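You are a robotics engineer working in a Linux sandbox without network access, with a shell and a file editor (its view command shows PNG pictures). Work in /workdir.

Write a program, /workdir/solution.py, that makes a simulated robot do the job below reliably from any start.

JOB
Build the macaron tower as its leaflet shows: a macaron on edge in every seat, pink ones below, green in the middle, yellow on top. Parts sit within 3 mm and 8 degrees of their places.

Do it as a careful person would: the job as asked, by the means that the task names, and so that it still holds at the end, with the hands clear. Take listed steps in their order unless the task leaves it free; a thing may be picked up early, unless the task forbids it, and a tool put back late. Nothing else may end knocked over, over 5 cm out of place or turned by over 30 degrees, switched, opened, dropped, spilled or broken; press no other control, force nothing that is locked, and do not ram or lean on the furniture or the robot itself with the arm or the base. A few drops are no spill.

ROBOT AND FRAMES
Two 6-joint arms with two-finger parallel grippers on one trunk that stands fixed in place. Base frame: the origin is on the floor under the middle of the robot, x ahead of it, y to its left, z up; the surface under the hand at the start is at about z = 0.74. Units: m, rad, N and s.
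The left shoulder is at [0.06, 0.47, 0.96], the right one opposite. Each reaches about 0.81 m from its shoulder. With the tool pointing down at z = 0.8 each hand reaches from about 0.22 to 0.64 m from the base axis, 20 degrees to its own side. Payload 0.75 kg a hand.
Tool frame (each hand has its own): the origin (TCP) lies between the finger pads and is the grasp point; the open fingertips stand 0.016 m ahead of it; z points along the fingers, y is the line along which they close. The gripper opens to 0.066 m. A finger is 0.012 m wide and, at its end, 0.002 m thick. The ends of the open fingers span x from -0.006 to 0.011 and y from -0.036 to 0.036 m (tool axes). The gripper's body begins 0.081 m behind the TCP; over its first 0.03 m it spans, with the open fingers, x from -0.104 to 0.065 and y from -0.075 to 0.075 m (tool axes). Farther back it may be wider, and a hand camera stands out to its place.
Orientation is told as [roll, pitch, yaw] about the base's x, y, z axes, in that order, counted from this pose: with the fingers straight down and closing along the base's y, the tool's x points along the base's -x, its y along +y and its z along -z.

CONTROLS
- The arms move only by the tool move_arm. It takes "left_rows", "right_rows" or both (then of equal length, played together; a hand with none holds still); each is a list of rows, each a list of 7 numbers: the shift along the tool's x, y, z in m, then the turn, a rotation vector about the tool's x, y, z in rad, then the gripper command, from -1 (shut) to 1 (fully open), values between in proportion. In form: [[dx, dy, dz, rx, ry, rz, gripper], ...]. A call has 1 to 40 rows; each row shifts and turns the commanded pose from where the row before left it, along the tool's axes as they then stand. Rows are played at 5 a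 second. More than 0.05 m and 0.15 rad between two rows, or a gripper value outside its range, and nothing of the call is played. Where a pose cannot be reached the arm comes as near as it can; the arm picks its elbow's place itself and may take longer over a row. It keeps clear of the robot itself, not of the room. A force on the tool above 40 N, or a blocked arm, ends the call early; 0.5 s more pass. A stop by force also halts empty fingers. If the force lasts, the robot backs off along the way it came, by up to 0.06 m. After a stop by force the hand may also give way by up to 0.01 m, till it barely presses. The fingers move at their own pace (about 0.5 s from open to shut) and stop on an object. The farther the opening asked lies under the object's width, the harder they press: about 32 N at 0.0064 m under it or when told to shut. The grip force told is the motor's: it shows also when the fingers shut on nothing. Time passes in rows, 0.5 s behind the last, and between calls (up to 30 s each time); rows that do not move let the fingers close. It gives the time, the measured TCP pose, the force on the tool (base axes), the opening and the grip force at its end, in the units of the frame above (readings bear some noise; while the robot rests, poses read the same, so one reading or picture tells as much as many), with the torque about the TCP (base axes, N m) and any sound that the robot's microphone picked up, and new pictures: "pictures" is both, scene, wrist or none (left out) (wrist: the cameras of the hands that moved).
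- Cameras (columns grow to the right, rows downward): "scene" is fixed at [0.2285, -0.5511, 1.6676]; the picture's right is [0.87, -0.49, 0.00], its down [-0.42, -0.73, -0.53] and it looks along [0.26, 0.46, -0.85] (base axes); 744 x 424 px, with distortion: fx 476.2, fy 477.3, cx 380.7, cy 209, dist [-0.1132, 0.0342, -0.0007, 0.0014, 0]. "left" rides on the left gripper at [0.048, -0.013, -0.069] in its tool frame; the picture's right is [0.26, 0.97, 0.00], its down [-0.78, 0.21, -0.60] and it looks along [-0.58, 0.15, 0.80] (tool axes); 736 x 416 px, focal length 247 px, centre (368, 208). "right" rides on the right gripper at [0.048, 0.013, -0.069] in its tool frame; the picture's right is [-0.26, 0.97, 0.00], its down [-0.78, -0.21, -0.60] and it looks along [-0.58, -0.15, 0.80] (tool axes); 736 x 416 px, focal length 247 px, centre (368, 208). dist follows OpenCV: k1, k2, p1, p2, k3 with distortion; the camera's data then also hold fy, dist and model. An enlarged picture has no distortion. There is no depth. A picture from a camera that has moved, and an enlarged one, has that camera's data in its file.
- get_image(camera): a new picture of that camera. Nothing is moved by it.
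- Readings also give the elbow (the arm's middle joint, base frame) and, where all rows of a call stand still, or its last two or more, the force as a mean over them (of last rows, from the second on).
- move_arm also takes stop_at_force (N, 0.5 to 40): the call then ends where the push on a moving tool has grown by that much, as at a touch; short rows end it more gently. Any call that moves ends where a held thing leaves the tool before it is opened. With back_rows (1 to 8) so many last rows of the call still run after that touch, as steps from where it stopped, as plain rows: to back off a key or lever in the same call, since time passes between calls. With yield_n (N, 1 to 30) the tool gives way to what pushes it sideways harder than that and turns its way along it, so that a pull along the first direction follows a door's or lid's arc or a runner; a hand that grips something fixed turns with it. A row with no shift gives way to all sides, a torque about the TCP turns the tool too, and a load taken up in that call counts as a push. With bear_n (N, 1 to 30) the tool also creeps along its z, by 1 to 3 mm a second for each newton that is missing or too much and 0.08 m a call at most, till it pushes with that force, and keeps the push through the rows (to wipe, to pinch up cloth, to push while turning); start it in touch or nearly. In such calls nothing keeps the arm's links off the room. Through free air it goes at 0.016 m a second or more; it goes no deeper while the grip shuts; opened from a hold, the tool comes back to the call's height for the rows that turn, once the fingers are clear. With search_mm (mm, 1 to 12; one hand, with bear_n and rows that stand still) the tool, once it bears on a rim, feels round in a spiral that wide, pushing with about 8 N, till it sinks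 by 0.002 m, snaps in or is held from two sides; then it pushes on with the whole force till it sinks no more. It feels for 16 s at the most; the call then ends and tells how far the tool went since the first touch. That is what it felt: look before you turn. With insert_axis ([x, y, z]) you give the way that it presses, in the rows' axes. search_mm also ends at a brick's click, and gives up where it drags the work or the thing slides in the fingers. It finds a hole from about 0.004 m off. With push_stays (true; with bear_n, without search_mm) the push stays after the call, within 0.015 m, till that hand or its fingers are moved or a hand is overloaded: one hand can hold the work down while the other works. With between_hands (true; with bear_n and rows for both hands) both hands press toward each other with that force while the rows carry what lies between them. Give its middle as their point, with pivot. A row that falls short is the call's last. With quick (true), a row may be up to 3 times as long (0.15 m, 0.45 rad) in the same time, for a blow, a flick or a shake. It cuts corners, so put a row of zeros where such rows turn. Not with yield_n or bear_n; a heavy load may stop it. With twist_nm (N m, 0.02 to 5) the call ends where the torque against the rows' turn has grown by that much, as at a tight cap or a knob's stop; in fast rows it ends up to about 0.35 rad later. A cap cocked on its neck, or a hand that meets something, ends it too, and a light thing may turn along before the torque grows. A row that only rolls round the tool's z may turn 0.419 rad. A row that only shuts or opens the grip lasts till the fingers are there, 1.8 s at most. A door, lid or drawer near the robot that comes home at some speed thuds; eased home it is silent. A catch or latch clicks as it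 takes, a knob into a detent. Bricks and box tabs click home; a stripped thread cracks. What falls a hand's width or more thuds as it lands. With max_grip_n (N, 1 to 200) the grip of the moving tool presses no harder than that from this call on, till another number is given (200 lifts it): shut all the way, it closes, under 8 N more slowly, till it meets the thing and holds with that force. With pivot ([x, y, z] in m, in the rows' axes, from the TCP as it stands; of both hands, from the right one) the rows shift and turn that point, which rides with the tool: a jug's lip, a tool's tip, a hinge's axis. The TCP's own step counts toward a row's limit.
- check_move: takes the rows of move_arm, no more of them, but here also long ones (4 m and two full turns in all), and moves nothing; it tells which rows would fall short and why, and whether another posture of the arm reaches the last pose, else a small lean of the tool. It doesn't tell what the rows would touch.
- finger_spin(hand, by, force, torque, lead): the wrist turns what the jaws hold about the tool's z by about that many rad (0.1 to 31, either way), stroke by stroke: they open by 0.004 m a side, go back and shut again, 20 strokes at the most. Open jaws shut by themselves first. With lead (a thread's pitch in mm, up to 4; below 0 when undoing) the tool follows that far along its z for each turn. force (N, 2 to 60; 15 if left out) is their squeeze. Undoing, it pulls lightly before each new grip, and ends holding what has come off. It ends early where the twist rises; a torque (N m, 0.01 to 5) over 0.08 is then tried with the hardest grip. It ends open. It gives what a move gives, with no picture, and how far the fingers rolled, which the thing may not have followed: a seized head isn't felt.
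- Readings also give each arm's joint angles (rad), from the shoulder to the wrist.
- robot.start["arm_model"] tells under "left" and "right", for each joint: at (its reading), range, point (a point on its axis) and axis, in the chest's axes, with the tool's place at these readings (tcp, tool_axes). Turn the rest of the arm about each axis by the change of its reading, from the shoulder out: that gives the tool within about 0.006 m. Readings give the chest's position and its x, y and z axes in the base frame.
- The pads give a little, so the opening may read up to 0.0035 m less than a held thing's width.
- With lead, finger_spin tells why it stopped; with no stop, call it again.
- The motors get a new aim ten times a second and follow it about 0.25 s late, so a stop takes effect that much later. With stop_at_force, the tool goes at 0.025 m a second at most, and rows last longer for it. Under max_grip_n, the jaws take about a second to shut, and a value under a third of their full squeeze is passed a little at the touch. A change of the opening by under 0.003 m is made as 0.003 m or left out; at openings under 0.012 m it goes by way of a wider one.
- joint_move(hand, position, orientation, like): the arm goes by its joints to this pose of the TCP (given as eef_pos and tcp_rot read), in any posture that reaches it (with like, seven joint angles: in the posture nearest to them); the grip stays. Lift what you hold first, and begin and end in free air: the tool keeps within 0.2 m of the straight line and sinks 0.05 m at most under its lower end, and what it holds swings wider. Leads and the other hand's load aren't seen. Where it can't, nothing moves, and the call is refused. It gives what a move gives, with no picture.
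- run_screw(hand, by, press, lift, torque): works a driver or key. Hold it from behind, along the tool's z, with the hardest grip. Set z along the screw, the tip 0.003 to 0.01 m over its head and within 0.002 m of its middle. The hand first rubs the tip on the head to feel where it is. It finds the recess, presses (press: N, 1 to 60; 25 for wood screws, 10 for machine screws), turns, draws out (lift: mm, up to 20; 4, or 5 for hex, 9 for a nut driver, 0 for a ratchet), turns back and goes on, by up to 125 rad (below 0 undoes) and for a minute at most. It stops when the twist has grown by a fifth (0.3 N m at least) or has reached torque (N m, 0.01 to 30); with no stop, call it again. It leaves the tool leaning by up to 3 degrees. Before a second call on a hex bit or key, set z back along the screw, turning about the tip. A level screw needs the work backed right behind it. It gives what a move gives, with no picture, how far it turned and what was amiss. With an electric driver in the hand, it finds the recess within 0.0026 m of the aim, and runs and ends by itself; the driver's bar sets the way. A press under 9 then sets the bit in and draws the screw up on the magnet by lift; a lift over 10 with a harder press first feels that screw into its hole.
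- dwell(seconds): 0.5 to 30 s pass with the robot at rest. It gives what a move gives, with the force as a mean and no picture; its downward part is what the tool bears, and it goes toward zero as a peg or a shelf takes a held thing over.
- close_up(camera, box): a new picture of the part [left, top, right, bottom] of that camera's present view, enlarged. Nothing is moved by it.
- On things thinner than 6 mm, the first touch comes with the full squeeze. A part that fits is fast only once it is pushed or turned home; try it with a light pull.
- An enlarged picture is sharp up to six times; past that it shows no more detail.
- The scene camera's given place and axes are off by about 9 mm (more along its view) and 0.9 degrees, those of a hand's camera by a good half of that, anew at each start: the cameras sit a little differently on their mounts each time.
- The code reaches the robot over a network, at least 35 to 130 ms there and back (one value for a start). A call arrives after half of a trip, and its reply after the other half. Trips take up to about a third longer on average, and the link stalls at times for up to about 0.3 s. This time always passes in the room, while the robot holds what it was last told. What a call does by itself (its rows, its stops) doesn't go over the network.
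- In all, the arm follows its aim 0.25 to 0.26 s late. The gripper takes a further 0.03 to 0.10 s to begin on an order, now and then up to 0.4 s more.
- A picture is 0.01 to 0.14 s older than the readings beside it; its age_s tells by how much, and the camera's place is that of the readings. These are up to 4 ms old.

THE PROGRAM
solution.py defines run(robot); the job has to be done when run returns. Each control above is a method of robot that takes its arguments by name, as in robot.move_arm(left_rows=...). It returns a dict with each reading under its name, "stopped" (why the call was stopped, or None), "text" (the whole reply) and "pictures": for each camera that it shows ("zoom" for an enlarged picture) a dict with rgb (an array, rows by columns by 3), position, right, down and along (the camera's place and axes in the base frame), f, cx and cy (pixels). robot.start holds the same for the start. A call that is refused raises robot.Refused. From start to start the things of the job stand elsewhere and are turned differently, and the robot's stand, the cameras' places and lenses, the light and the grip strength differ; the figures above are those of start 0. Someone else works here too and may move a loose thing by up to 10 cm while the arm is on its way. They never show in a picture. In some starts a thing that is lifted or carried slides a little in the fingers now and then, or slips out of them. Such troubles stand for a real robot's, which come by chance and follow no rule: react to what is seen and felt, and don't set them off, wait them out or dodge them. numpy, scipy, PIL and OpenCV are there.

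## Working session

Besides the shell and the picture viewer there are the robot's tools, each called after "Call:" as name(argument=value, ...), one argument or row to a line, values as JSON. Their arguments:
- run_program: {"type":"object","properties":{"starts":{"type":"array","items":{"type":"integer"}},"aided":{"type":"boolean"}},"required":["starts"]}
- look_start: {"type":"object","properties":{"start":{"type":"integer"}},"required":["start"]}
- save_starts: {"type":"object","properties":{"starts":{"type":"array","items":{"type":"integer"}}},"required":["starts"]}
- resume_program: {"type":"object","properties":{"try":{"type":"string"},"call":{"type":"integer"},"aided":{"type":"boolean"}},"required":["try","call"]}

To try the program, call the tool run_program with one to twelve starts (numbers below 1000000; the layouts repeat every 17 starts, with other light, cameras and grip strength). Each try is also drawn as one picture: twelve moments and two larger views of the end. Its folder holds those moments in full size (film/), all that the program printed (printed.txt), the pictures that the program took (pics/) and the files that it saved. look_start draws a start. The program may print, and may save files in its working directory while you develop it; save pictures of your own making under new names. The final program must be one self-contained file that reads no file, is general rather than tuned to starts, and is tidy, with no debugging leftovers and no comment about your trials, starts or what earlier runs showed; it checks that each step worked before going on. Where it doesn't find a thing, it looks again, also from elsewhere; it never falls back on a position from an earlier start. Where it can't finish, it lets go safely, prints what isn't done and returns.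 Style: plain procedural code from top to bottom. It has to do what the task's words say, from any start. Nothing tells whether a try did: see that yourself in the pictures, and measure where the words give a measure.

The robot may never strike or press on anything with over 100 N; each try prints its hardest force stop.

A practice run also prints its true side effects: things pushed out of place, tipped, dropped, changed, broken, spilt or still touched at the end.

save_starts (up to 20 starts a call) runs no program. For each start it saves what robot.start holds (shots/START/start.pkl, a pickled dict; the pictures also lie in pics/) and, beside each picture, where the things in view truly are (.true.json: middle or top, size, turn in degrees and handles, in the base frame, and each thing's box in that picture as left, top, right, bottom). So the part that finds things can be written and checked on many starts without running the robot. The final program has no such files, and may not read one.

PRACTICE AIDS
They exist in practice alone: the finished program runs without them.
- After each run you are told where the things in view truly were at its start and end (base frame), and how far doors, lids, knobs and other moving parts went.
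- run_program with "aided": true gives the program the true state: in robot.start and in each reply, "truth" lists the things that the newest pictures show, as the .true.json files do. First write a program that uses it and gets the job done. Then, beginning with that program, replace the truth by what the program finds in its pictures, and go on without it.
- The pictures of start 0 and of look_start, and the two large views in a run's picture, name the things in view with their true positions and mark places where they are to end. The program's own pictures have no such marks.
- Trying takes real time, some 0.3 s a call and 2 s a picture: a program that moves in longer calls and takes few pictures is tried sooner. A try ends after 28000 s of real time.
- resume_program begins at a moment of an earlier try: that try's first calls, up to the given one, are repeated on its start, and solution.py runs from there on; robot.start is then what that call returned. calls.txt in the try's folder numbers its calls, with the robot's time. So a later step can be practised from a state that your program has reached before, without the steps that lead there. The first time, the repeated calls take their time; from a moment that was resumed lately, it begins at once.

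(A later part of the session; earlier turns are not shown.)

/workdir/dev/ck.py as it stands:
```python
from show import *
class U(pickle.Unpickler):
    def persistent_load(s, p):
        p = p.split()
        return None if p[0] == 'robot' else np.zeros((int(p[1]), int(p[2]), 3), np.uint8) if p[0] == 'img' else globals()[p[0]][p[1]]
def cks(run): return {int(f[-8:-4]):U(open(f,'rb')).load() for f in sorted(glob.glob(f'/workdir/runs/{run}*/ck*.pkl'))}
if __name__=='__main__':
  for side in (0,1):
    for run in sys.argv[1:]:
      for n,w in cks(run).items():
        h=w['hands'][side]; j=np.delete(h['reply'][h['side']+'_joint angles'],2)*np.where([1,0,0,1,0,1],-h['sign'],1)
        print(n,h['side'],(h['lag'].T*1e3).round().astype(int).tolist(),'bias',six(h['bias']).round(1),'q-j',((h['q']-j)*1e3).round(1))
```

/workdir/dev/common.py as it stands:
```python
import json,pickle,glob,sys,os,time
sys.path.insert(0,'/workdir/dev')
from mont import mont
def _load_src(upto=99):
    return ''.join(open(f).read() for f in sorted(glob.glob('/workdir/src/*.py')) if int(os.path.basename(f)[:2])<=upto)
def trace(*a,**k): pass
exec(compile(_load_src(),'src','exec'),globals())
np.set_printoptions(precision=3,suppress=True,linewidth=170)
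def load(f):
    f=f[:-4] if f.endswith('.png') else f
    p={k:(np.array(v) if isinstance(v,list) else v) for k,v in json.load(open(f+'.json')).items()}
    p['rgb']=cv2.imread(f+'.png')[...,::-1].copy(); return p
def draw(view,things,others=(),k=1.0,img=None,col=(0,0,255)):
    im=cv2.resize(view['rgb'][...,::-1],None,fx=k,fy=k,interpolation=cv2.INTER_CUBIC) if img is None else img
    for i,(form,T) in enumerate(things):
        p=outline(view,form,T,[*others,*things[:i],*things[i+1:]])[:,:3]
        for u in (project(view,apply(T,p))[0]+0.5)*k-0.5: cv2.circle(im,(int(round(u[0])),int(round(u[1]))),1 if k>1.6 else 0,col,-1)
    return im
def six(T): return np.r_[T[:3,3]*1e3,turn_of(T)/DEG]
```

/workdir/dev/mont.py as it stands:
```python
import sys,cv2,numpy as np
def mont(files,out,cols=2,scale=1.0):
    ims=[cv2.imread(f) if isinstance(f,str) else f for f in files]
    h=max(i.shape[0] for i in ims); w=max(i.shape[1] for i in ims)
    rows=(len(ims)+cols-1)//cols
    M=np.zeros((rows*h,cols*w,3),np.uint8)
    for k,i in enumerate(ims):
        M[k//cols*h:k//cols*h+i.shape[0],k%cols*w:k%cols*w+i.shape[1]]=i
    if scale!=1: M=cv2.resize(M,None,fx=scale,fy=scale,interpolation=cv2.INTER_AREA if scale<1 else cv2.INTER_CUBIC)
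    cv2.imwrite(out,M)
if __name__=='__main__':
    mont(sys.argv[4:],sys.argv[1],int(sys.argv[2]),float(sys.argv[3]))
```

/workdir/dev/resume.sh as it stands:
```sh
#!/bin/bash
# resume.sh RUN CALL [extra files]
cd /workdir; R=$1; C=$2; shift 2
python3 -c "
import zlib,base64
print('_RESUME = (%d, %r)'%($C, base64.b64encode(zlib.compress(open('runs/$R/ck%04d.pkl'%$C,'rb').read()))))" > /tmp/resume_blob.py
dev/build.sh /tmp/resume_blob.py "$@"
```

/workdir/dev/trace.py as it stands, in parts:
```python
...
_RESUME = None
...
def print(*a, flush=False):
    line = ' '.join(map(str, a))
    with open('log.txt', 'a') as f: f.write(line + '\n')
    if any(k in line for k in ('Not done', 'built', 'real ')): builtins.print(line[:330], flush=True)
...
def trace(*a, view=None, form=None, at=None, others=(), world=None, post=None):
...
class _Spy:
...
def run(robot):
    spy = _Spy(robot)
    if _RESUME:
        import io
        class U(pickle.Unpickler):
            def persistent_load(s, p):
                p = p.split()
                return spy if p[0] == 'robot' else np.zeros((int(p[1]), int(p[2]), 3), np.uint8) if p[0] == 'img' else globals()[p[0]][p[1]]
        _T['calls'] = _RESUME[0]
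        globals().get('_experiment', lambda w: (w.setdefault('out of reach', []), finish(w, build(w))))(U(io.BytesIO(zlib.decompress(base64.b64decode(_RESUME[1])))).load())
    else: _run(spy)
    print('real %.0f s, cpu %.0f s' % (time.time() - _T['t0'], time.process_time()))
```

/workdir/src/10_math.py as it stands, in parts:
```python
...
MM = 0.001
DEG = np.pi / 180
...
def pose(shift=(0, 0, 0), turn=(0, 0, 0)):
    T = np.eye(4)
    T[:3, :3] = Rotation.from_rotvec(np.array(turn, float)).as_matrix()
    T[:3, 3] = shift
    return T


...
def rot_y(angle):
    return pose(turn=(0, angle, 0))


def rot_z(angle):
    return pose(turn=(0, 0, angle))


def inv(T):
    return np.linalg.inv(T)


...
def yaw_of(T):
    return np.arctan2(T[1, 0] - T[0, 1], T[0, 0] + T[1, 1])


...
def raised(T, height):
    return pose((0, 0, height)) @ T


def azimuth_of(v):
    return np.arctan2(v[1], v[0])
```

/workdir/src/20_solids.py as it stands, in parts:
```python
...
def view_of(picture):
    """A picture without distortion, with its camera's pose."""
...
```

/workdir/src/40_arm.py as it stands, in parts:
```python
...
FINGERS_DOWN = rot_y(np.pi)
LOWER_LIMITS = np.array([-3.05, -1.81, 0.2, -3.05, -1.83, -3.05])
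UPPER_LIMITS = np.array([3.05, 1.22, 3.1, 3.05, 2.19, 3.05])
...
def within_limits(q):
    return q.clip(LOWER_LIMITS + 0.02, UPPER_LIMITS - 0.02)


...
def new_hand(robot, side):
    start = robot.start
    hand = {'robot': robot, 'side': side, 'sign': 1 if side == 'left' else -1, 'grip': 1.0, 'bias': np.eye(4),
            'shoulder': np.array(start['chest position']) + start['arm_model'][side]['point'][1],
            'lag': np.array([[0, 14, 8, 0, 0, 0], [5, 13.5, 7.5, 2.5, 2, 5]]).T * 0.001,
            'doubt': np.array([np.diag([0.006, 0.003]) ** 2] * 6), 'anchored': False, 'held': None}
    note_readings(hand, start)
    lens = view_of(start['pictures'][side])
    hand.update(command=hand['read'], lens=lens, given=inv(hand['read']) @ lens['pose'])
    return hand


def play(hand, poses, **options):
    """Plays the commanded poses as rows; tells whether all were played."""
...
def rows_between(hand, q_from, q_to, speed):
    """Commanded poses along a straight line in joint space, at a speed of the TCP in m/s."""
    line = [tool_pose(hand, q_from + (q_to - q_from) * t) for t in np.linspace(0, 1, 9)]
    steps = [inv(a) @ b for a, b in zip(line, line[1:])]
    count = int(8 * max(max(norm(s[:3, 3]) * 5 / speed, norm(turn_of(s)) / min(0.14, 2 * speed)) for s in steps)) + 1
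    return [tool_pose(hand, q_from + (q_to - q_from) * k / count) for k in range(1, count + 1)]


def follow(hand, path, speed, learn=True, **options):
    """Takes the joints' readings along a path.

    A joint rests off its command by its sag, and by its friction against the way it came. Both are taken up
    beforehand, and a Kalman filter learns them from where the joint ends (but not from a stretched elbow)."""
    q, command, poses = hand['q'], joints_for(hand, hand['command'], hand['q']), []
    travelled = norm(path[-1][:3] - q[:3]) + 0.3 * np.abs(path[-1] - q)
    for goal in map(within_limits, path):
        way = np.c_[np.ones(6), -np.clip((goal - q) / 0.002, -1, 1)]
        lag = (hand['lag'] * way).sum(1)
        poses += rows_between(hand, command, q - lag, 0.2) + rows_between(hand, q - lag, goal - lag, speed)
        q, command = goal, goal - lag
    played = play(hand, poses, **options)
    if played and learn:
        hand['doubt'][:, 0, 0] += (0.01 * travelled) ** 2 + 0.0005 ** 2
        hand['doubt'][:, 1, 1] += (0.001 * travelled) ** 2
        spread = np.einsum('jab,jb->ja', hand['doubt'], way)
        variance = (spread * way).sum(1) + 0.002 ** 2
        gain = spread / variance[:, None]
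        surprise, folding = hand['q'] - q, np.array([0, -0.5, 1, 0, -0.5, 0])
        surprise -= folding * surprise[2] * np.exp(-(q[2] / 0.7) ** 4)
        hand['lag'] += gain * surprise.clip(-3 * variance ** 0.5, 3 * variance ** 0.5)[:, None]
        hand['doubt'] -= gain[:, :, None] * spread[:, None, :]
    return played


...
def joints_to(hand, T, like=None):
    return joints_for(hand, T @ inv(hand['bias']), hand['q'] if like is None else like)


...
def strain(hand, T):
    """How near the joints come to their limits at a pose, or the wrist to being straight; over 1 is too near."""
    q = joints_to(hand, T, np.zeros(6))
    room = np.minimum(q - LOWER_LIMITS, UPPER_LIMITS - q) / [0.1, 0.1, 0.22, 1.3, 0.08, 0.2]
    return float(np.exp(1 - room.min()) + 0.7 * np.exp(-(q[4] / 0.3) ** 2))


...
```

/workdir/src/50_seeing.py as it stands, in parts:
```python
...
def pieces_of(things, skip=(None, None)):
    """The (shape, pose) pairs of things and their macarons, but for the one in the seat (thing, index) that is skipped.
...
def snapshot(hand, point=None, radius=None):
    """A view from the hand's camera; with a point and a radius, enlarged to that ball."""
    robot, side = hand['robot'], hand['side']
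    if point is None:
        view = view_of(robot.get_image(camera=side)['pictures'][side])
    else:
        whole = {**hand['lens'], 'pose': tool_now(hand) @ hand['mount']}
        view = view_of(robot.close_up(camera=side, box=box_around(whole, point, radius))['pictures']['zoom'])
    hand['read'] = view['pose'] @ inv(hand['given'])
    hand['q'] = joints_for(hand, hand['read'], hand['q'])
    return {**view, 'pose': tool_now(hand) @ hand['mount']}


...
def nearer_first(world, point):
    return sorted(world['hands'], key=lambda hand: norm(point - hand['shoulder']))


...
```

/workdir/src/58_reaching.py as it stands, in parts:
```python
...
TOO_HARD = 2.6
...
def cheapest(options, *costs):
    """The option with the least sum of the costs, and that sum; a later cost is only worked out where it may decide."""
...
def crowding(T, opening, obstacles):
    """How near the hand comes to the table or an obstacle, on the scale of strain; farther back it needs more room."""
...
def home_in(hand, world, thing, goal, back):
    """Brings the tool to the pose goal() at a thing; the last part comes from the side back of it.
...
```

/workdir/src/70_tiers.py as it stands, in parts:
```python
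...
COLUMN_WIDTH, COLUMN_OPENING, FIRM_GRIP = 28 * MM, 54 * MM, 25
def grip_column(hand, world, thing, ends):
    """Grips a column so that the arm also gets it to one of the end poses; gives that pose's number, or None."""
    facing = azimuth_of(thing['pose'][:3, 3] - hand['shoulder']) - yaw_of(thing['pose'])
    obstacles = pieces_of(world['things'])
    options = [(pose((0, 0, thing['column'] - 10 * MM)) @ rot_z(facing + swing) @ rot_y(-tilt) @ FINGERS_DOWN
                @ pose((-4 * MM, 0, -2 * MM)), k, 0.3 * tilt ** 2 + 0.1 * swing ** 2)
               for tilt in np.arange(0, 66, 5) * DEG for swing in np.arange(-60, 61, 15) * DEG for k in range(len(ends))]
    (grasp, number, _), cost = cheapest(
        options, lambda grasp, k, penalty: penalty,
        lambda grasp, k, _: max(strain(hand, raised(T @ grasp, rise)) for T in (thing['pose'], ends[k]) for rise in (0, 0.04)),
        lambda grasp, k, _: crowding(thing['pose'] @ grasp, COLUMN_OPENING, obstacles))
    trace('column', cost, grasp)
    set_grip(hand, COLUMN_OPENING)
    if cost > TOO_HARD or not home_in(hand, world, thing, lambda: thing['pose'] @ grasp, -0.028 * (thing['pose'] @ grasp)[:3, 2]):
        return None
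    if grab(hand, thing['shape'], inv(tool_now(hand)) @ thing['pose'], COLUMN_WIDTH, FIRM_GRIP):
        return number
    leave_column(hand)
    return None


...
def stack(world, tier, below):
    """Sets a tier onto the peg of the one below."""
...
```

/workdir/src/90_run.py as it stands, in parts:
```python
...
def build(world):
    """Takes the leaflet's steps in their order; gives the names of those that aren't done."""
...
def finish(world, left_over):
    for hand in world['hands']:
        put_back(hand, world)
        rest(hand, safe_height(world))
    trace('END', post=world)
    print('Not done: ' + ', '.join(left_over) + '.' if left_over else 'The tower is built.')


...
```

```bash
cd /workdir && python3 - <<'EOF'
import re
p='src/40_arm.py'; s=open(p).read()
s=s.replace("""    lens = view_of(start['pictures'][side])
    hand.update(command=hand['read'], lens=lens, given=inv(hand['read']) @ lens['pose'])
    return hand
""","""    lens = view_of(start['pictures'][side])
    given = inv(hand['read']) @ lens['pose']
    given[:3, 3] = 0.048, -0.013 * hand['sign'], -0.069
    hand.update(command=hand['read'], lens=lens, given=given, offset=hand['read'] @ given @ inv(lens['pose']))
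    return hand
""")
open(p,'w').write(s)
p='src/50_seeing.py'; s=open(p).read()
s=s.replace("""    hand['read'] = view['pose'] @ inv(hand['given'])
""","""    hand['read'] = hand['offset'] @ view['pose'] @ inv(hand['given'])
""")
open(p,'w').write(s)
EOF
grep -n "column\|#####" runs/025_start23/log.txt | cut -c1-150; ls runs/025_start23/ck* | tail -4
cat > dev/t_col.py <<'EOF'
from ck import *
run,n=sys.argv[1],int(sys.argv[2]); w=cks(run)[n]
tier,below={5:(w['middle'],w['base']),7:(w['top'],w['middle'])}[w['step']]
for h in w['hands']: h['bias']=np.eye(4)
hand=nearer_first(w,tier['pose'][:3,3])[0]; thing=tier
print(tier['pose'][:3,3],[r['pose'][:3,3] for r in w['racks']],below['pose'][:3,3])
ends=[below['pose']@pose((0,0,below['column']))@rot_z(k*120*DEG) for k in range(3)]
facing = azimuth_of(thing['pose'][:3, 3] - hand['shoulder']) - yaw_of(thing['pose'])
obstacles = pieces_of(w['things'])
for tilt in np.arange(30,81,5)*DEG:
  for swing in (0,):
    grasp=pose((0, 0, thing['column'] - 10 * MM)) @ rot_z(facing + swing) @ rot_y(-tilt) @ FINGERS_DOWN@ pose((-4 * MM, 0, -2 * MM))
    print(round(tilt/DEG),'take',[round(strain(hand,raised(thing['pose']@grasp,r)),2) for r in (0,0.04)],joints_to(hand,thing['pose']@grasp,np.zeros(6)).round(2),'ends',[round(max(strain(hand,raised(e@grasp,r)) for r in (0,.04)),2) for e in ends],'crowd',round(crowding(thing['pose']@grasp,COLUMN_OPENING,obstacles),2), 'own',round(crowding(thing['pose']@grasp,COLUMN_OPENING,pieces_of([thing])),2))
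EOF
cd dev; python3 t_col.py 025_start23 $(ls ../runs/025_start23/ck* | tail -2 | head -1 | grep -o '[0-9]*\.pkl' | cut -c1-4)
```

```text
1:   0    0s ##### calibrating the cameras 
4:   2    0s ##### finding the parts 
10:  18   14s ##### sorting the macarons 
14:  24   81s ##### the base 
16:  26   87s column 0.4685 [1.8 2.1 61.5 | -64.8 142.6 14.4] 
31:  51  136s ##### the pink macarons 
321: 428  709s ##### the middle tier 
326: 436  733s column 3.56 [0.2 -0.2 50.5 | 44.1 113.6 -25.4] 
331: 444  754s column 3.697 [0.2 -0.2 50.5 | 44.0 113.6 -25.4] 
336: 452  774s column 3.54 [0.2 -0.2 50.5 | 43.9 113.6 -25.4] 
341: 460  794s column 3.521 [0.2 -0.2 50.5 | 44.2 113.5 -25.5] 
346: 468  815s column 3.628 [0.2 -0.2 50.5 | 44.2 113.5 -25.5] 
351: 476  836s column 3.525 [0.2 -0.2 50.5 | 44.0 113.6 -25.4] 
runs/025_start23/ck0388.pkl
runs/025_start23/ck0425.pkl
runs/025_start23/ck0428.pkl
runs/025_start23/ck0478.pkl
[0.776 0.238 0.74 ] [array([0.502, 0.231, 0.74 ]), array([ 0.449, -0.305,  0.74 ])] [ 0.342 -0.002  0.74 ]
30 take [12.1, 6.58] [-0.31  1.37  0.2   0.    1.05 -0.  ] ends [0.36, 4.05, 0.54] crowd 0.02 own 0.02
35 take [13.95, 7.47] [-0.31  1.38  0.2   0.    0.95 -0.  ] ends [0.48, 4.78, 0.9] crowd 0.02 own 0.02
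40 take [16.51, 8.72] [-0.31  1.4   0.2   0.    0.85  0.  ] ends [0.72, 5.7, 2.79] crowd 0.02 own 0.02
45 take [20.08, 10.46] [-0.31  1.42  0.2   0.    0.74 -0.  ] ends [1.06, 6.9, 6.58] crowd 0.02 own 0.02
50 take [8.13, 3.47] [-0.31  1.33  0.43  0.    0.51 -0.  ] ends [1.12, 11.4, 8.15] crowd 0.02 own 0.02
55 take [4.11, 1.82] [-0.31  1.25  0.62  0.    0.3  -0.  ] ends [0.96, 18.7, 10.22] crowd 0.04 own 0.04
60 take [3.46, 1.68] [-0.31  1.23  0.74  0.    0.13 -0.  ] ends [0.66, 29.67, 12.95] crowd 0.07 own 0.07
65 take [3.36, 1.75] [-0.31  1.22  0.81 -0.   -0.02  0.  ] ends [0.49, 45.34, 16.56] crowd 0.19 own 0.19
70 take [3.38, 1.68] [-0.31  1.22  0.86 -0.   -0.16  0.  ] ends [0.41, 66.43, 21.33] crowd 0.59 own 0.59
75 take [3.72, 1.59] [-0.31  1.24  0.88 -0.   -0.29  0.  ] ends [0.38, 92.86, 27.64] crowd 3.66 own 3.66
80 take [4.75, 1.74] [-0.31  1.27  0.88 -0.   -0.41  0.  ] ends [0.37, 123.18, 35.97] crowd 20.16 own 20.16
```

```bash
cd /workdir/dev && python3 - <<'EOF'
from common import *
s=pickle.load(open(f'/workdir/shots/0/start.pkl','rb'))
print(s['arm_model']['left']['range'], s['arm_model']['right']['range'])
for n in range(17):
    T={}
    for f in glob.glob(f'/workdir/shots/{n}/pics/*.true.json'):
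        d=json.load(open(f))
        for t in (d if isinstance(d,list) else d.get('things',d)):
            if t['name']!='macaron': T[t['name']+(' L' if t['name']=='macaron rack' and t['centre'][1]>0 else '')]=t
    r=lambda k,s:(round(float(np.hypot(T[k]['centre'][0]-0.06,T[k]['centre'][1]-s*0.47)),3),T[k]['centre'][:2]) if k in T else None
    print(n,r('middle tier',1),r('top tier',-1),r('macaron rack L',1),r('macaron rack',-1))
EOF
grep -h MOVED ../runs/02[2-5]*/log.txt | awk '{print}' | grep -v "tower base" | awk -F'[][]' '{split($2,a,",");split($4,b,","); if (a[3]-b[3]<0.002 && b[3]-a[3]<0.002 && b[3]<0.785) print}' | head -30; grep -l "out of reach" ../runs/0*/log.txt ../runs/0*/printed.txt | head; grep -h "out of reach" ../runs/0*/log.txt ../runs/0*/printed.txt | head -5 | cut -c1-400
```

```text
[[-3.05433, 3.05433], [-1.81514, 1.22173], [0.0, 0.0], [0.03491, 3.10669], [-3.05433, 3.05433], [-1.8326, 2.19911], [-3.05433, 3.05433]] [[-3.05433, 3.05433], [-1.81514, 1.22173], [0.0, 0.0], [0.03491, 3.10669], [-3.05433, 3.05433], [-1.8326, 2.19911], [-3.05433, 3.05433]]
0 (0.725, [0.73, 0.193]) (0.643, [0.683, -0.309]) None None
1 (0.726, [0.718, 0.164]) (0.628, [0.673, -0.334]) None None
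2 (0.658, [0.694, 0.295]) (0.651, [0.637, -0.168]) None None
3 (0.713, [0.744, 0.269]) (0.63, [0.647, -0.24]) None None
4 (0.711, [0.739, 0.259]) (0.606, [0.616, -0.228]) None None
5 (0.706, [0.758, 0.362]) (0.658, [0.661, -0.202]) None None
6 (0.752, [0.775, 0.236]) (0.641, [0.684, -0.322]) None None
7 (0.706, [0.699, 0.169]) (0.628, [0.68, -0.373]) None None
8 (0.689, [0.707, 0.233]) (0.589, [0.613, -0.268]) None None
9 (0.701, [0.758, 0.41]) (0.654, [0.663, -0.217]) None None
10 (0.737, [0.794, 0.4]) (0.677, [0.653, -0.143]) None None
11 (0.704, [0.746, 0.31]) (0.679, [0.691, -0.218]) None None
12 (0.645, [0.689, 0.325]) (0.618, [0.618, -0.205]) None None
13 (0.653, [0.695, 0.317]) (0.694, [0.678, -0.155]) None None
14 (0.672, [0.727, 0.387]) (0.635, [0.613, -0.158]) None None
15 (0.595, [0.625, 0.284]) (0.613, [0.637, -0.263]) None None
16 (0.637, [0.687, 0.359]) (0.616, [0.624, -0.223]) None None
 318      MOVED middle tier [0.794, 0.399, 0.774] 94.0 -> [0.79, 0.398, 0.775] 94.0 1
 361      MOVED middle tier [0.746, 0.309, 0.774] -175.0 -> [0.739, 0.311, 0.775] -175.0 1
 315      MOVED middle tier [0.695, 0.317, 0.774] -88.0 -> [0.648, 0.265, 0.774] -87.0 0
 480      MOVED top tier [0.613, -0.158, 0.779] 1.0 -> [0.677, -0.197, 0.779] 1.0 0
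 341      MOVED middle tier [0.626, 0.284, 0.774] 35.0 -> [0.62, 0.286, 0.775] 35.0 1
 337      MOVED middle tier [0.758, 0.411, 0.775] -95.0 -> [0.753, 0.412, 0.776] -95.0 1
 968      MOVED top tier [0.637, -0.168, 0.779] -116.0 -> [0.622, -0.091, 0.779] -117.0 0
 674      MOVED side wall [0.586, -0.498, 0.775] -90.0 -> [0.545, -0.498, 0.775] -90.0 0
 675      MOVED side wall [0.545, -0.498, 0.775] -90.0 -> [0.586, -0.498, 0.775] -90.0 0
 675      MOVED side wall [0.586, -0.498, 0.775] -90.0 -> [0.545, -0.498, 0.775] -90.0 0
 676      MOVED side wall [0.545, -0.498, 0.775] -90.0 -> [0.586, -0.498, 0.775] -90.0 0
 676      MOVED side wall [0.586, -0.498, 0.775] -90.0 -> [0.545, -0.498, 0.775] -90.0 0
 677      MOVED side wall [0.545, -0.498, 0.775] -90.0 -> [0.586, -0.498, 0.775] -90.0 0
 677      MOVED side wall [0.586, -0.498, 0.775] -90.0 -> [0.545, -0.498, 0.775] -90.0 0
 678      MOVED side wall [0.545, -0.498, 0.775] -90.0 -> [0.586, -0.498, 0.775] -90.0 0
 686      MOVED side wall [0.586, -0.498, 0.775] -90.0 -> [0.545, -0.498, 0.775] -90.0 0
 687      MOVED side wall [0.545, -0.498, 0.775] -90.0 -> [0.586, -0.498, 0.775] -90.0 0
 687      MOVED side wall [0.586, -0.498, 0.775] -90.0 -> [0.545, -0.498, 0.775] -90.0 0
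 688      MOVED side wall [0.545, -0.498, 0.775] -90.0 -> [0.586, -0.498, 0.775] -90.0 0
 688      MOVED side wall [0.586, -0.498, 0.775] -90.0 -> [0.545, -0.498, 0.775] -90.0 0
 689      MOVED side wall [0.545, -0.498, 0.775] -90.0 -> [0.586, -0.498, 0.775] -90.0 0
 702      MOVED side wall [0.586, -0.498, 0.775] -90.0 -> [0.545, -0.498, 0.775] -90.0 0
 703      MOVED side wall [0.545, -0.498, 0.775] -90.0 -> [0.586, -0.498, 0.775] -90.0 0
 703      MOVED side wall [0.586, -0.498, 0.775] -90.0 -> [0.545, -0.498, 0.775] -90.0 0
 704      MOVED side wall [0.545, -0.498, 0.775] -90.0 -> [0.586, -0.498, 0.775] -90.0 0
 704      MOVED side wall [0.586, -0.498, 0.775] -90.0 -> [0.545, -0.498, 0.775] -90.0 0
 705      MOVED side wall [0.545, -0.498, 0.775] -90.0 -> [0.586, -0.498, 0.775] -90.0 0
 718      MOVED side wall [0.586, -0.498, 0.775] -90.0 -> [0.545, -0.498, 0.775] -90.0 0
 719      MOVED side wall [0.545, -0.498, 0.775] -90.0 -> [0.586, -0.498, 0.775] -90.0 0
 719      MOVED side wall [0.586, -0.498, 0.775] -90.0 -> [0.545, -0.498, 0.775] -90.0 0
../runs/022_start11/log.txt
../runs/023_start14/log.txt
../runs/023_start7/log.txt
../runs/018_start4/printed.txt
../runs/022_start11/printed.txt
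../runs/023_start14/printed.txt
../runs/023_start7/printed.txt
 675 1167s !!! None ['right hand out of reach, approached as far as the arm can: row 15 (row 15: the arm is stretched; short by 0.01 m and 0.052 rad)'] 
 306  585s !!! None ["left hand out of reach, approached as far as the arm can: row 3 (row 3: the arm would meet the robot's body; short by 0.005 m and 0.0 rad)"] 
 321  615s !!! None ["left hand out of reach, approached as far as the arm can: row 3 (row 3: the arm would meet the robot's body; short by 0.005 m and 0.0 rad)"] 
 346  656s !!! None ["left hand out of reach, approached as far as the arm can: row 2 (row 2: the arm would meet the robot's body; short by 0.006 m and 0.0 rad)"] 
 368  694s !!! None ["left hand out of reach, approached as far as the arm can: row 2 (row 2: the arm would meet the robot's body; short by 0.006 m and 0.0 rad)"] 
```

```bash
cd /workdir && python3 - <<'EOF'
p='src/70_tiers.py'; s=open(p).read()
old=s[s.index("    options = [(pose((0, 0, thing['column'] - 10 * MM))"):s.index("    (grasp, number, _), cost = cheapest(")]
new="""    options = [(pose((0, 0, thing['column'] - below_top)) @ rot_z(facing + swing) @ rot_y(-tilt) @ FINGERS_DOWN
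                @ pose((-4 * MM, 0, -ahead)), k, 0.3 * tilt ** 2 + 0.1 * swing ** 2 + penalty)
               for below_top, ahead, penalty in ((10 * MM, 2 * MM, 0), (6 * MM, 9 * MM, 0.3)) for k in range(len(ends))
               for tilt in np.arange(0, 66, 5) * DEG for swing in np.arange(-60, 61, 15) * DEG]
"""
s=s.replace(old,new)
s=s.replace("    if cost > TOO_HARD or not home_in(hand, world, thing, lambda: thing['pose'] @ grasp, -0.028","    if cost > 1.6 * TOO_HARD or not home_in(hand, world, thing, lambda: thing['pose'] @ grasp, -0.028")
open(p,'w').write(s)
p='src/40_arm.py'; s=open(p).read()
s=s.replace("return q.clip(LOWER_LIMITS + 0.02, UPPER_LIMITS - 0.02)","return q.clip(LOWER_LIMITS + 0.002, UPPER_LIMITS - 0.002)")
s=s.replace("""        poses += rows_between(hand, command, q - lag, 0.2) + rows_between(hand, q - lag, goal - lag, speed)
        q, command = goal, goal - lag
""","""        first, last = within_limits(q - lag), within_limits(goal - lag)
        poses += rows_between(hand, command, first, 0.2) + rows_between(hand, first, last, speed)
        q, command = goal, last
""")
open(p,'w').write(s)
EOF
cat > dev/fixck.py <<'EOF'
def _fix(w):
    """Brings a world from an older checkpoint up to date."""
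    w.setdefault('out of reach', [])
    for h in w['hands']:
        if 'offset' not in h:
            read = h['lens']['pose'] @ inv(h['given'])
            h['given'] = h['given'].copy(); h['given'][:3, 3] = 0.048, -0.013 * h['sign'], -0.069
            h['offset'] = read @ h['given'] @ inv(h['lens']['pose'])
    return w
EOF
cat dev/fixck.py >> dev/trace.py
python3 - <<'EOF'
p='/workdir/dev/trace.py'; s=open(p).read()
s=s.replace("globals().get('_experiment', lambda w: (w.setdefault('out of reach', []), finish(w, build(w))))(U(io.BytesIO(zlib.decompress(base64.b64decode(_RESUME[1])))).load())","globals().get('_experiment', lambda w: finish(w, build(w)))(_fix(U(io.BytesIO(zlib.decompress(base64.b64decode(_RESUME[1])))).load()))")
open(p,'w').write(s)
EOF
cat > dev/e14.py <<'EOF'
def _experiment(world):
    trace('stack', stack(world, world['middle'], world['base']), post=world)
EOF
dev/resume.sh 025_start23 428 dev/e14.py
```

```text
(no output)
```

Call:
resume_program(
  try="025_start23",
  call=428,
  aided=true,
)

```text
start 23: the program ran to its end; ended at 932 s after 110 calls; force stops 0; side effects: none; picture: runs/028_start23/film.png
truly, at the start (base frame, m): tower base middle [0.556, -0.035, 0.78], turned 112.0 degrees; middle tier middle [0.775, 0.236, 0.774], turned -98.0 degrees; top tier middle [0.684, -0.322, 0.779], turned 69.0 degrees; macaron middle [0.454, 0.29, 0.768], turned 180.0 degrees; macaron middle [0.454, 0.186, 0.768], turned 180.0 degrees; macaron middle [0.5, 0.238, 0.768], turned 180.0 degrees; macaron middle [0.546, 0.29, 0.768], turned 180.0 degrees; macaron middle [0.546, 0.238, 0.768], turned 180.0 degrees; macaron middle [0.407, -0.287, 0.768], turned 158.0 degrees; macaron middle [0.469, -0.256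, 0.768], turned 158.0 degrees; macaron middle [0.43, -0.352, 0.768], turned 158.0 degrees; macaron middle [0.473, -0.369, 0.768], turned 158.0 degrees; macaron middle [0.454, 0.238, 0.768], turned 180.0 degrees; macaron middle [0.5, 0.186, 0.768], turned 180.0 degrees; macaron middle [0.546, 0.186, 0.768], turned 180.0 degrees; macaron middle [0.426, -0.239, 0.768], turned 158.0 degrees
truly, at the end (base frame, m): tower base middle [0.341, 0.002, 0.78], turned 114.0 degrees; middle tier middle [0.775, 0.236, 0.774], turned -98.0 degrees; top tier middle [0.684, -0.322, 0.779], turned 69.0 degrees; macaron middle [0.375, 0.072, 0.778], turned 71.0 degrees; macaron middle [0.322, 0.077, 0.779], turned 91.0 degrees; macaron middle [0.278, 0.047, 0.778], turned 148.0 degrees; macaron middle [0.264, -0.004, 0.779], turned -165.0 degrees; macaron middle [0.412, 0.034, 0.778], turned 25.0 degrees; macaron middle [0.333, -0.075, 0.779], turned -104.0 degrees; macaron middle [0.285, -0.052, 0.779], turned 166.0 degrees; macaron middle [0.385, -0.062, 0.778], turned -52.0 degrees; macaron middle [0.416, -0.019, 0.779], turned -5.0 degrees; macaron middle [0.5, 0.186, 0.768], turned 179.0 degrees; macaron middle [0.546, 0.186, 0.768], turned 178.0 degrees; macaron middle [0.426, -0.239, 0.768], turned -22.0 degrees; macaron middle [0.45, -0.304, 0.768], turned 158.0 degrees
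real 925 s, cpu 66 s
```

```bash
cd /workdir; cut -c1-170 runs/028_start23/log.txt | head -70
```

```text
 432  719s look base [4.5 -19.1 -0.7 | -3.8 -2.4 2.9] 0.6492 v001
 433  719s key base [0.69  0.313 0.315] v002
 435  727s look middle tier [13.1 -5.6 18.5 | -2.7 -3.0 2.4] 0.7764 v003
 436  727s key middle tier [0.801 0.438] v004
 436  727s column 2.766 [-3.8 3.4 58.4 | 45.7 118.2 -23.8] 
 439  736s look middle tier [-5.5 -11.1 20.9 | -4.5 -1.6 -0.9] 0.7756 v005
 439  736s miss [6.4 5.9 -113.3 | -2.0 4.2 1.1] 
 441  739s look middle tier [-15.3 -12.0 -4.8 | 0.3 3.6 -3.4] 0.7917 v006
 441  739s miss [-0.5 13.6 -11.7 | -4.3 -3.8 -0.1] 
 447  748s lined [-0.1 -4.3 -0.9 | 0.7 0.4 -0.5] 
 448  748s look middle tier [15.3 16.1 5.9 | 0.7 -3.7 4.7] 0.784 v007
 448  748s miss [2.5 -22.1 0.9 | 6.5 2.6 -0.1] 
 454  756s lined [0.4 0.6 -0.5 | 0.2 0.3 0.1] 
 455  756s look middle tier [-1.7 -4.2 1.4 | -0.9 0.1 -0.9] 0.7939 v008
 455  756s miss [2.2 3.8 -0.7 | -0.9 0.9 0.3] 
 461  763s lined [-0.6 -1.6 -1.1 | 0.5 0.0 -0.1] 
 462  763s look middle tier [2.0 -1.3 1.1 | 0.3 -0.1 0.4] 0.8065 v009
 462  763s miss [2.1 -1.2 -3.0 | 1.1 -0.2 0.1] 
 468  771s lined [2.0 -5.9 0.3 | 1.9 -1.1 -0.7] 
 469  771s look middle tier [4.9 7.9 -2.7 | 1.8 0.2 1.4] 0.7991 v010
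 469  771s miss [0.6 -13.4 -2.0 | 3.8 -2.5 -0.3] 
 470  773s !!! None ["left hand out of reach, approached as far as the arm can: row 1 (row 1: the arm can't take that pose from this posture; short by 0.007 m and 0.052 r
 475  782s look base [8.1 -13.4 2.1 | -3.1 -2.7 -0.3] 0.6853 v011
 476  782s key base [0.716 0.331 0.309] v012
 478  791s look middle tier [12.4 -12.9 18.4 | -2.9 -3.1 -1.3] 0.774 v013
 479  791s key middle tier [0.782 0.403] v014
 479  791s column 2.855 [-3.8 3.4 58.4 | 45.8 118.2 -23.9] 
 482  799s look middle tier [-4.9 -9.6 21.1 | -4.5 -1.4 -0.6] 0.7687 v015
 482  799s miss [7.5 3.9 -115.9 | -1.7 4.0 1.5] 
 483  802s !!! None ["left hand out of reach, approached as far as the arm can: row 8 (row 8: the arm can't take that pose from this posture; short by 0.013 m and 0.052 r
 488  812s look base [10.3 -10.9 3.1 | -3.1 -3.2 0.3] 0.6478 v016
 489  812s key base [0.711 0.337 0.288] v017
 491  821s look middle tier [18.7 -9.3 18.1 | -3.0 -3.0 0.6] 0.7742 v018
 492  821s key middle tier [0.753 0.329] v019
 492  821s column 2.861 [-3.8 3.4 58.4 | 45.8 118.2 -23.8] 
 495  830s look middle tier [-3.9 -10.3 20.8 | -4.3 -1.6 -0.5] 0.7773 v020
 495  830s miss [5.8 4.7 -114.0 | -1.6 4.3 1.4] 
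 496  833s !!! None ["left hand out of reach, approached as far as the arm can: row 8 (row 8: the arm can't take that pose from this posture; short by 0.011 m and 0.035 r
 501  843s look base [11.5 -11.7 2.4 | -3.1 -2.9 -0.1] 0.6523 v021
 502  843s key base [0.725 0.27  0.3  ] v022
 504  851s look middle tier [17.9 -9.7 18.0 | -3.1 -3.0 0.6] 0.7775 v023
 505  851s key middle tier [0.772 0.378] v024
 505  851s column 2.855 [-3.8 3.4 58.4 | 45.8 118.2 -23.9] 
 508  860s look middle tier [-5.8 -12.1 21.3 | -4.5 -1.4 -0.9] 0.7687 v025
 508  860s miss [8.5 4.1 -117.9 | -1.9 4.0 1.3] 
 510  864s look middle tier [90.7 -59.8 13.5 | -2.2 7.8 19.7] 0.4103 v026
 513  876s look base [11.0 -10.4 1.1 | -2.6 -2.7 0.2] 0.6635 v027
 514  876s key base [0.71  0.322 0.297] v028
 516  884s look middle tier [19.2 -8.7 18.6 | -2.9 -2.9 0.9] 0.7702 v029
 517  884s key middle tier [0.775 0.359] v030
 517  884s column 2.765 [-3.8 3.4 58.4 | 45.8 118.2 -23.9] 
 520  893s look middle tier [-4.2 -9.9 20.9 | -4.3 -1.7 -0.5] 0.7701 v031
 520  893s miss [5.6 4.1 -116.5 | -1.5 3.8 1.6] 
 521  896s !!! None ["left hand out of reach, approached as far as the arm can: row 7 (row 7: the arm can't take that pose from this posture; short by 0.007 m and 0.017 r
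 526  906s look base [9.5 -10.5 2.1 | -3.0 -2.8 -0.2] 0.6553 v032
 527  906s key base [0.712 0.317 0.299] v033
 529  914s look middle tier [18.6 -10.0 18.0 | -2.8 -3.0 0.6] 0.7909 v034
 530  914s key middle tier [0.766 0.381] v035
 530  914s column 2.841 [-3.7 3.4 58.4 | 45.9 118.2 -23.9] 
 533  923s look middle tier [-5.2 -10.7 20.9 | -4.4 -1.5 -0.8] 0.77 v036
 533  923s miss [6.4 5.7 -113.9 | -1.9 3.8 1.4] 
 535  927s look middle tier [12.6 5.9 11.1 | -0.9 -2.2 -7.4] 0.3178 v037
 535  927s stack False 
   true tower base [0.341, 0.002, 0.78] 114.0 0
   true middle tier [0.775, 0.236, 0.774] -98.0 0
   true top tier [0.684, -0.322, 0.779] 69.0 0
   TRUE macarons 14 ['b 0.8/80', 'b 0.8/80', 'b 0.9/80', 'b 0.9/80', 'b 1.1/80', 'b 1.2/80', 'b 1.2/80', 'b 1.3/80', 'b 1.4/80']
real 925 s, cpu 66 s
```

```bash
cd /workdir && for d in runs/02[1-5]_*; do f=$d/log.txt; [ -f $f ] || f=$d/printed.txt; echo $d $(awk '/#####/{s=$5} / column /{if (s=="middle"||s=="top") {printf "%s:%s ", s, $4; c=0; on=1}} / miss /{c++} / end /{if(on){printf "(%d looks) ", c; on=0}}' $f); done; cd dev; cat > t_lay.py <<'EOF'
from common import *
mont([cv2.imread(f) for f in sorted(glob.glob('/workdir/shots/6/pics/*scene.png')+glob.glob('/workdir/shots/10/pics/*scene.png'))],2) if 0 else None
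ims=[cv2.imread(f) for n in (6,10,0,5) for f in glob.glob(f'/workdir/shots/{n}/pics/*scene.png')]
cv2.imwrite('/tmp/m.png',np.vstack([np.hstack(ims[:2]),np.hstack(ims[2:])]))
EOF
python3 t_lay.py
```

```text
runs/021_start0
runs/021_start1
runs/021_start2
runs/021_start3
runs/022_start10
runs/022_start11
runs/022_start12
runs/022_start13
runs/022_start14
runs/022_start15
runs/022_start4
runs/022_start5
runs/022_start6
runs/022_start7
runs/022_start8
runs/022_start9
runs/023_start10 middle:2.069 (2 looks) top:0.5047 (2 looks)
runs/023_start14
runs/023_start7
runs/023_start9
runs/024_start14 middle:0.5138 (2 looks) top:0.3653 (2 looks)
runs/024_start15
runs/024_start7
runs/024_start9 middle:0.806 (2 looks)
runs/025_start17
runs/025_start18 middle:1.632 (3 looks) top:0.3515 (3 looks) top:0.3362 (3 looks)
runs/025_start19 middle:0.4634 (4 looks) top:0.3896 top:0.5079 (4 looks)
runs/025_start20 middle:1.013 (3 looks)
runs/025_start21 middle:0.9923 (3 looks)
runs/025_start22
runs/025_start23 middle:3.56 middle:3.697 middle:3.54 middle:3.521 middle:3.628 middle:3.525
runs/025_start24
```

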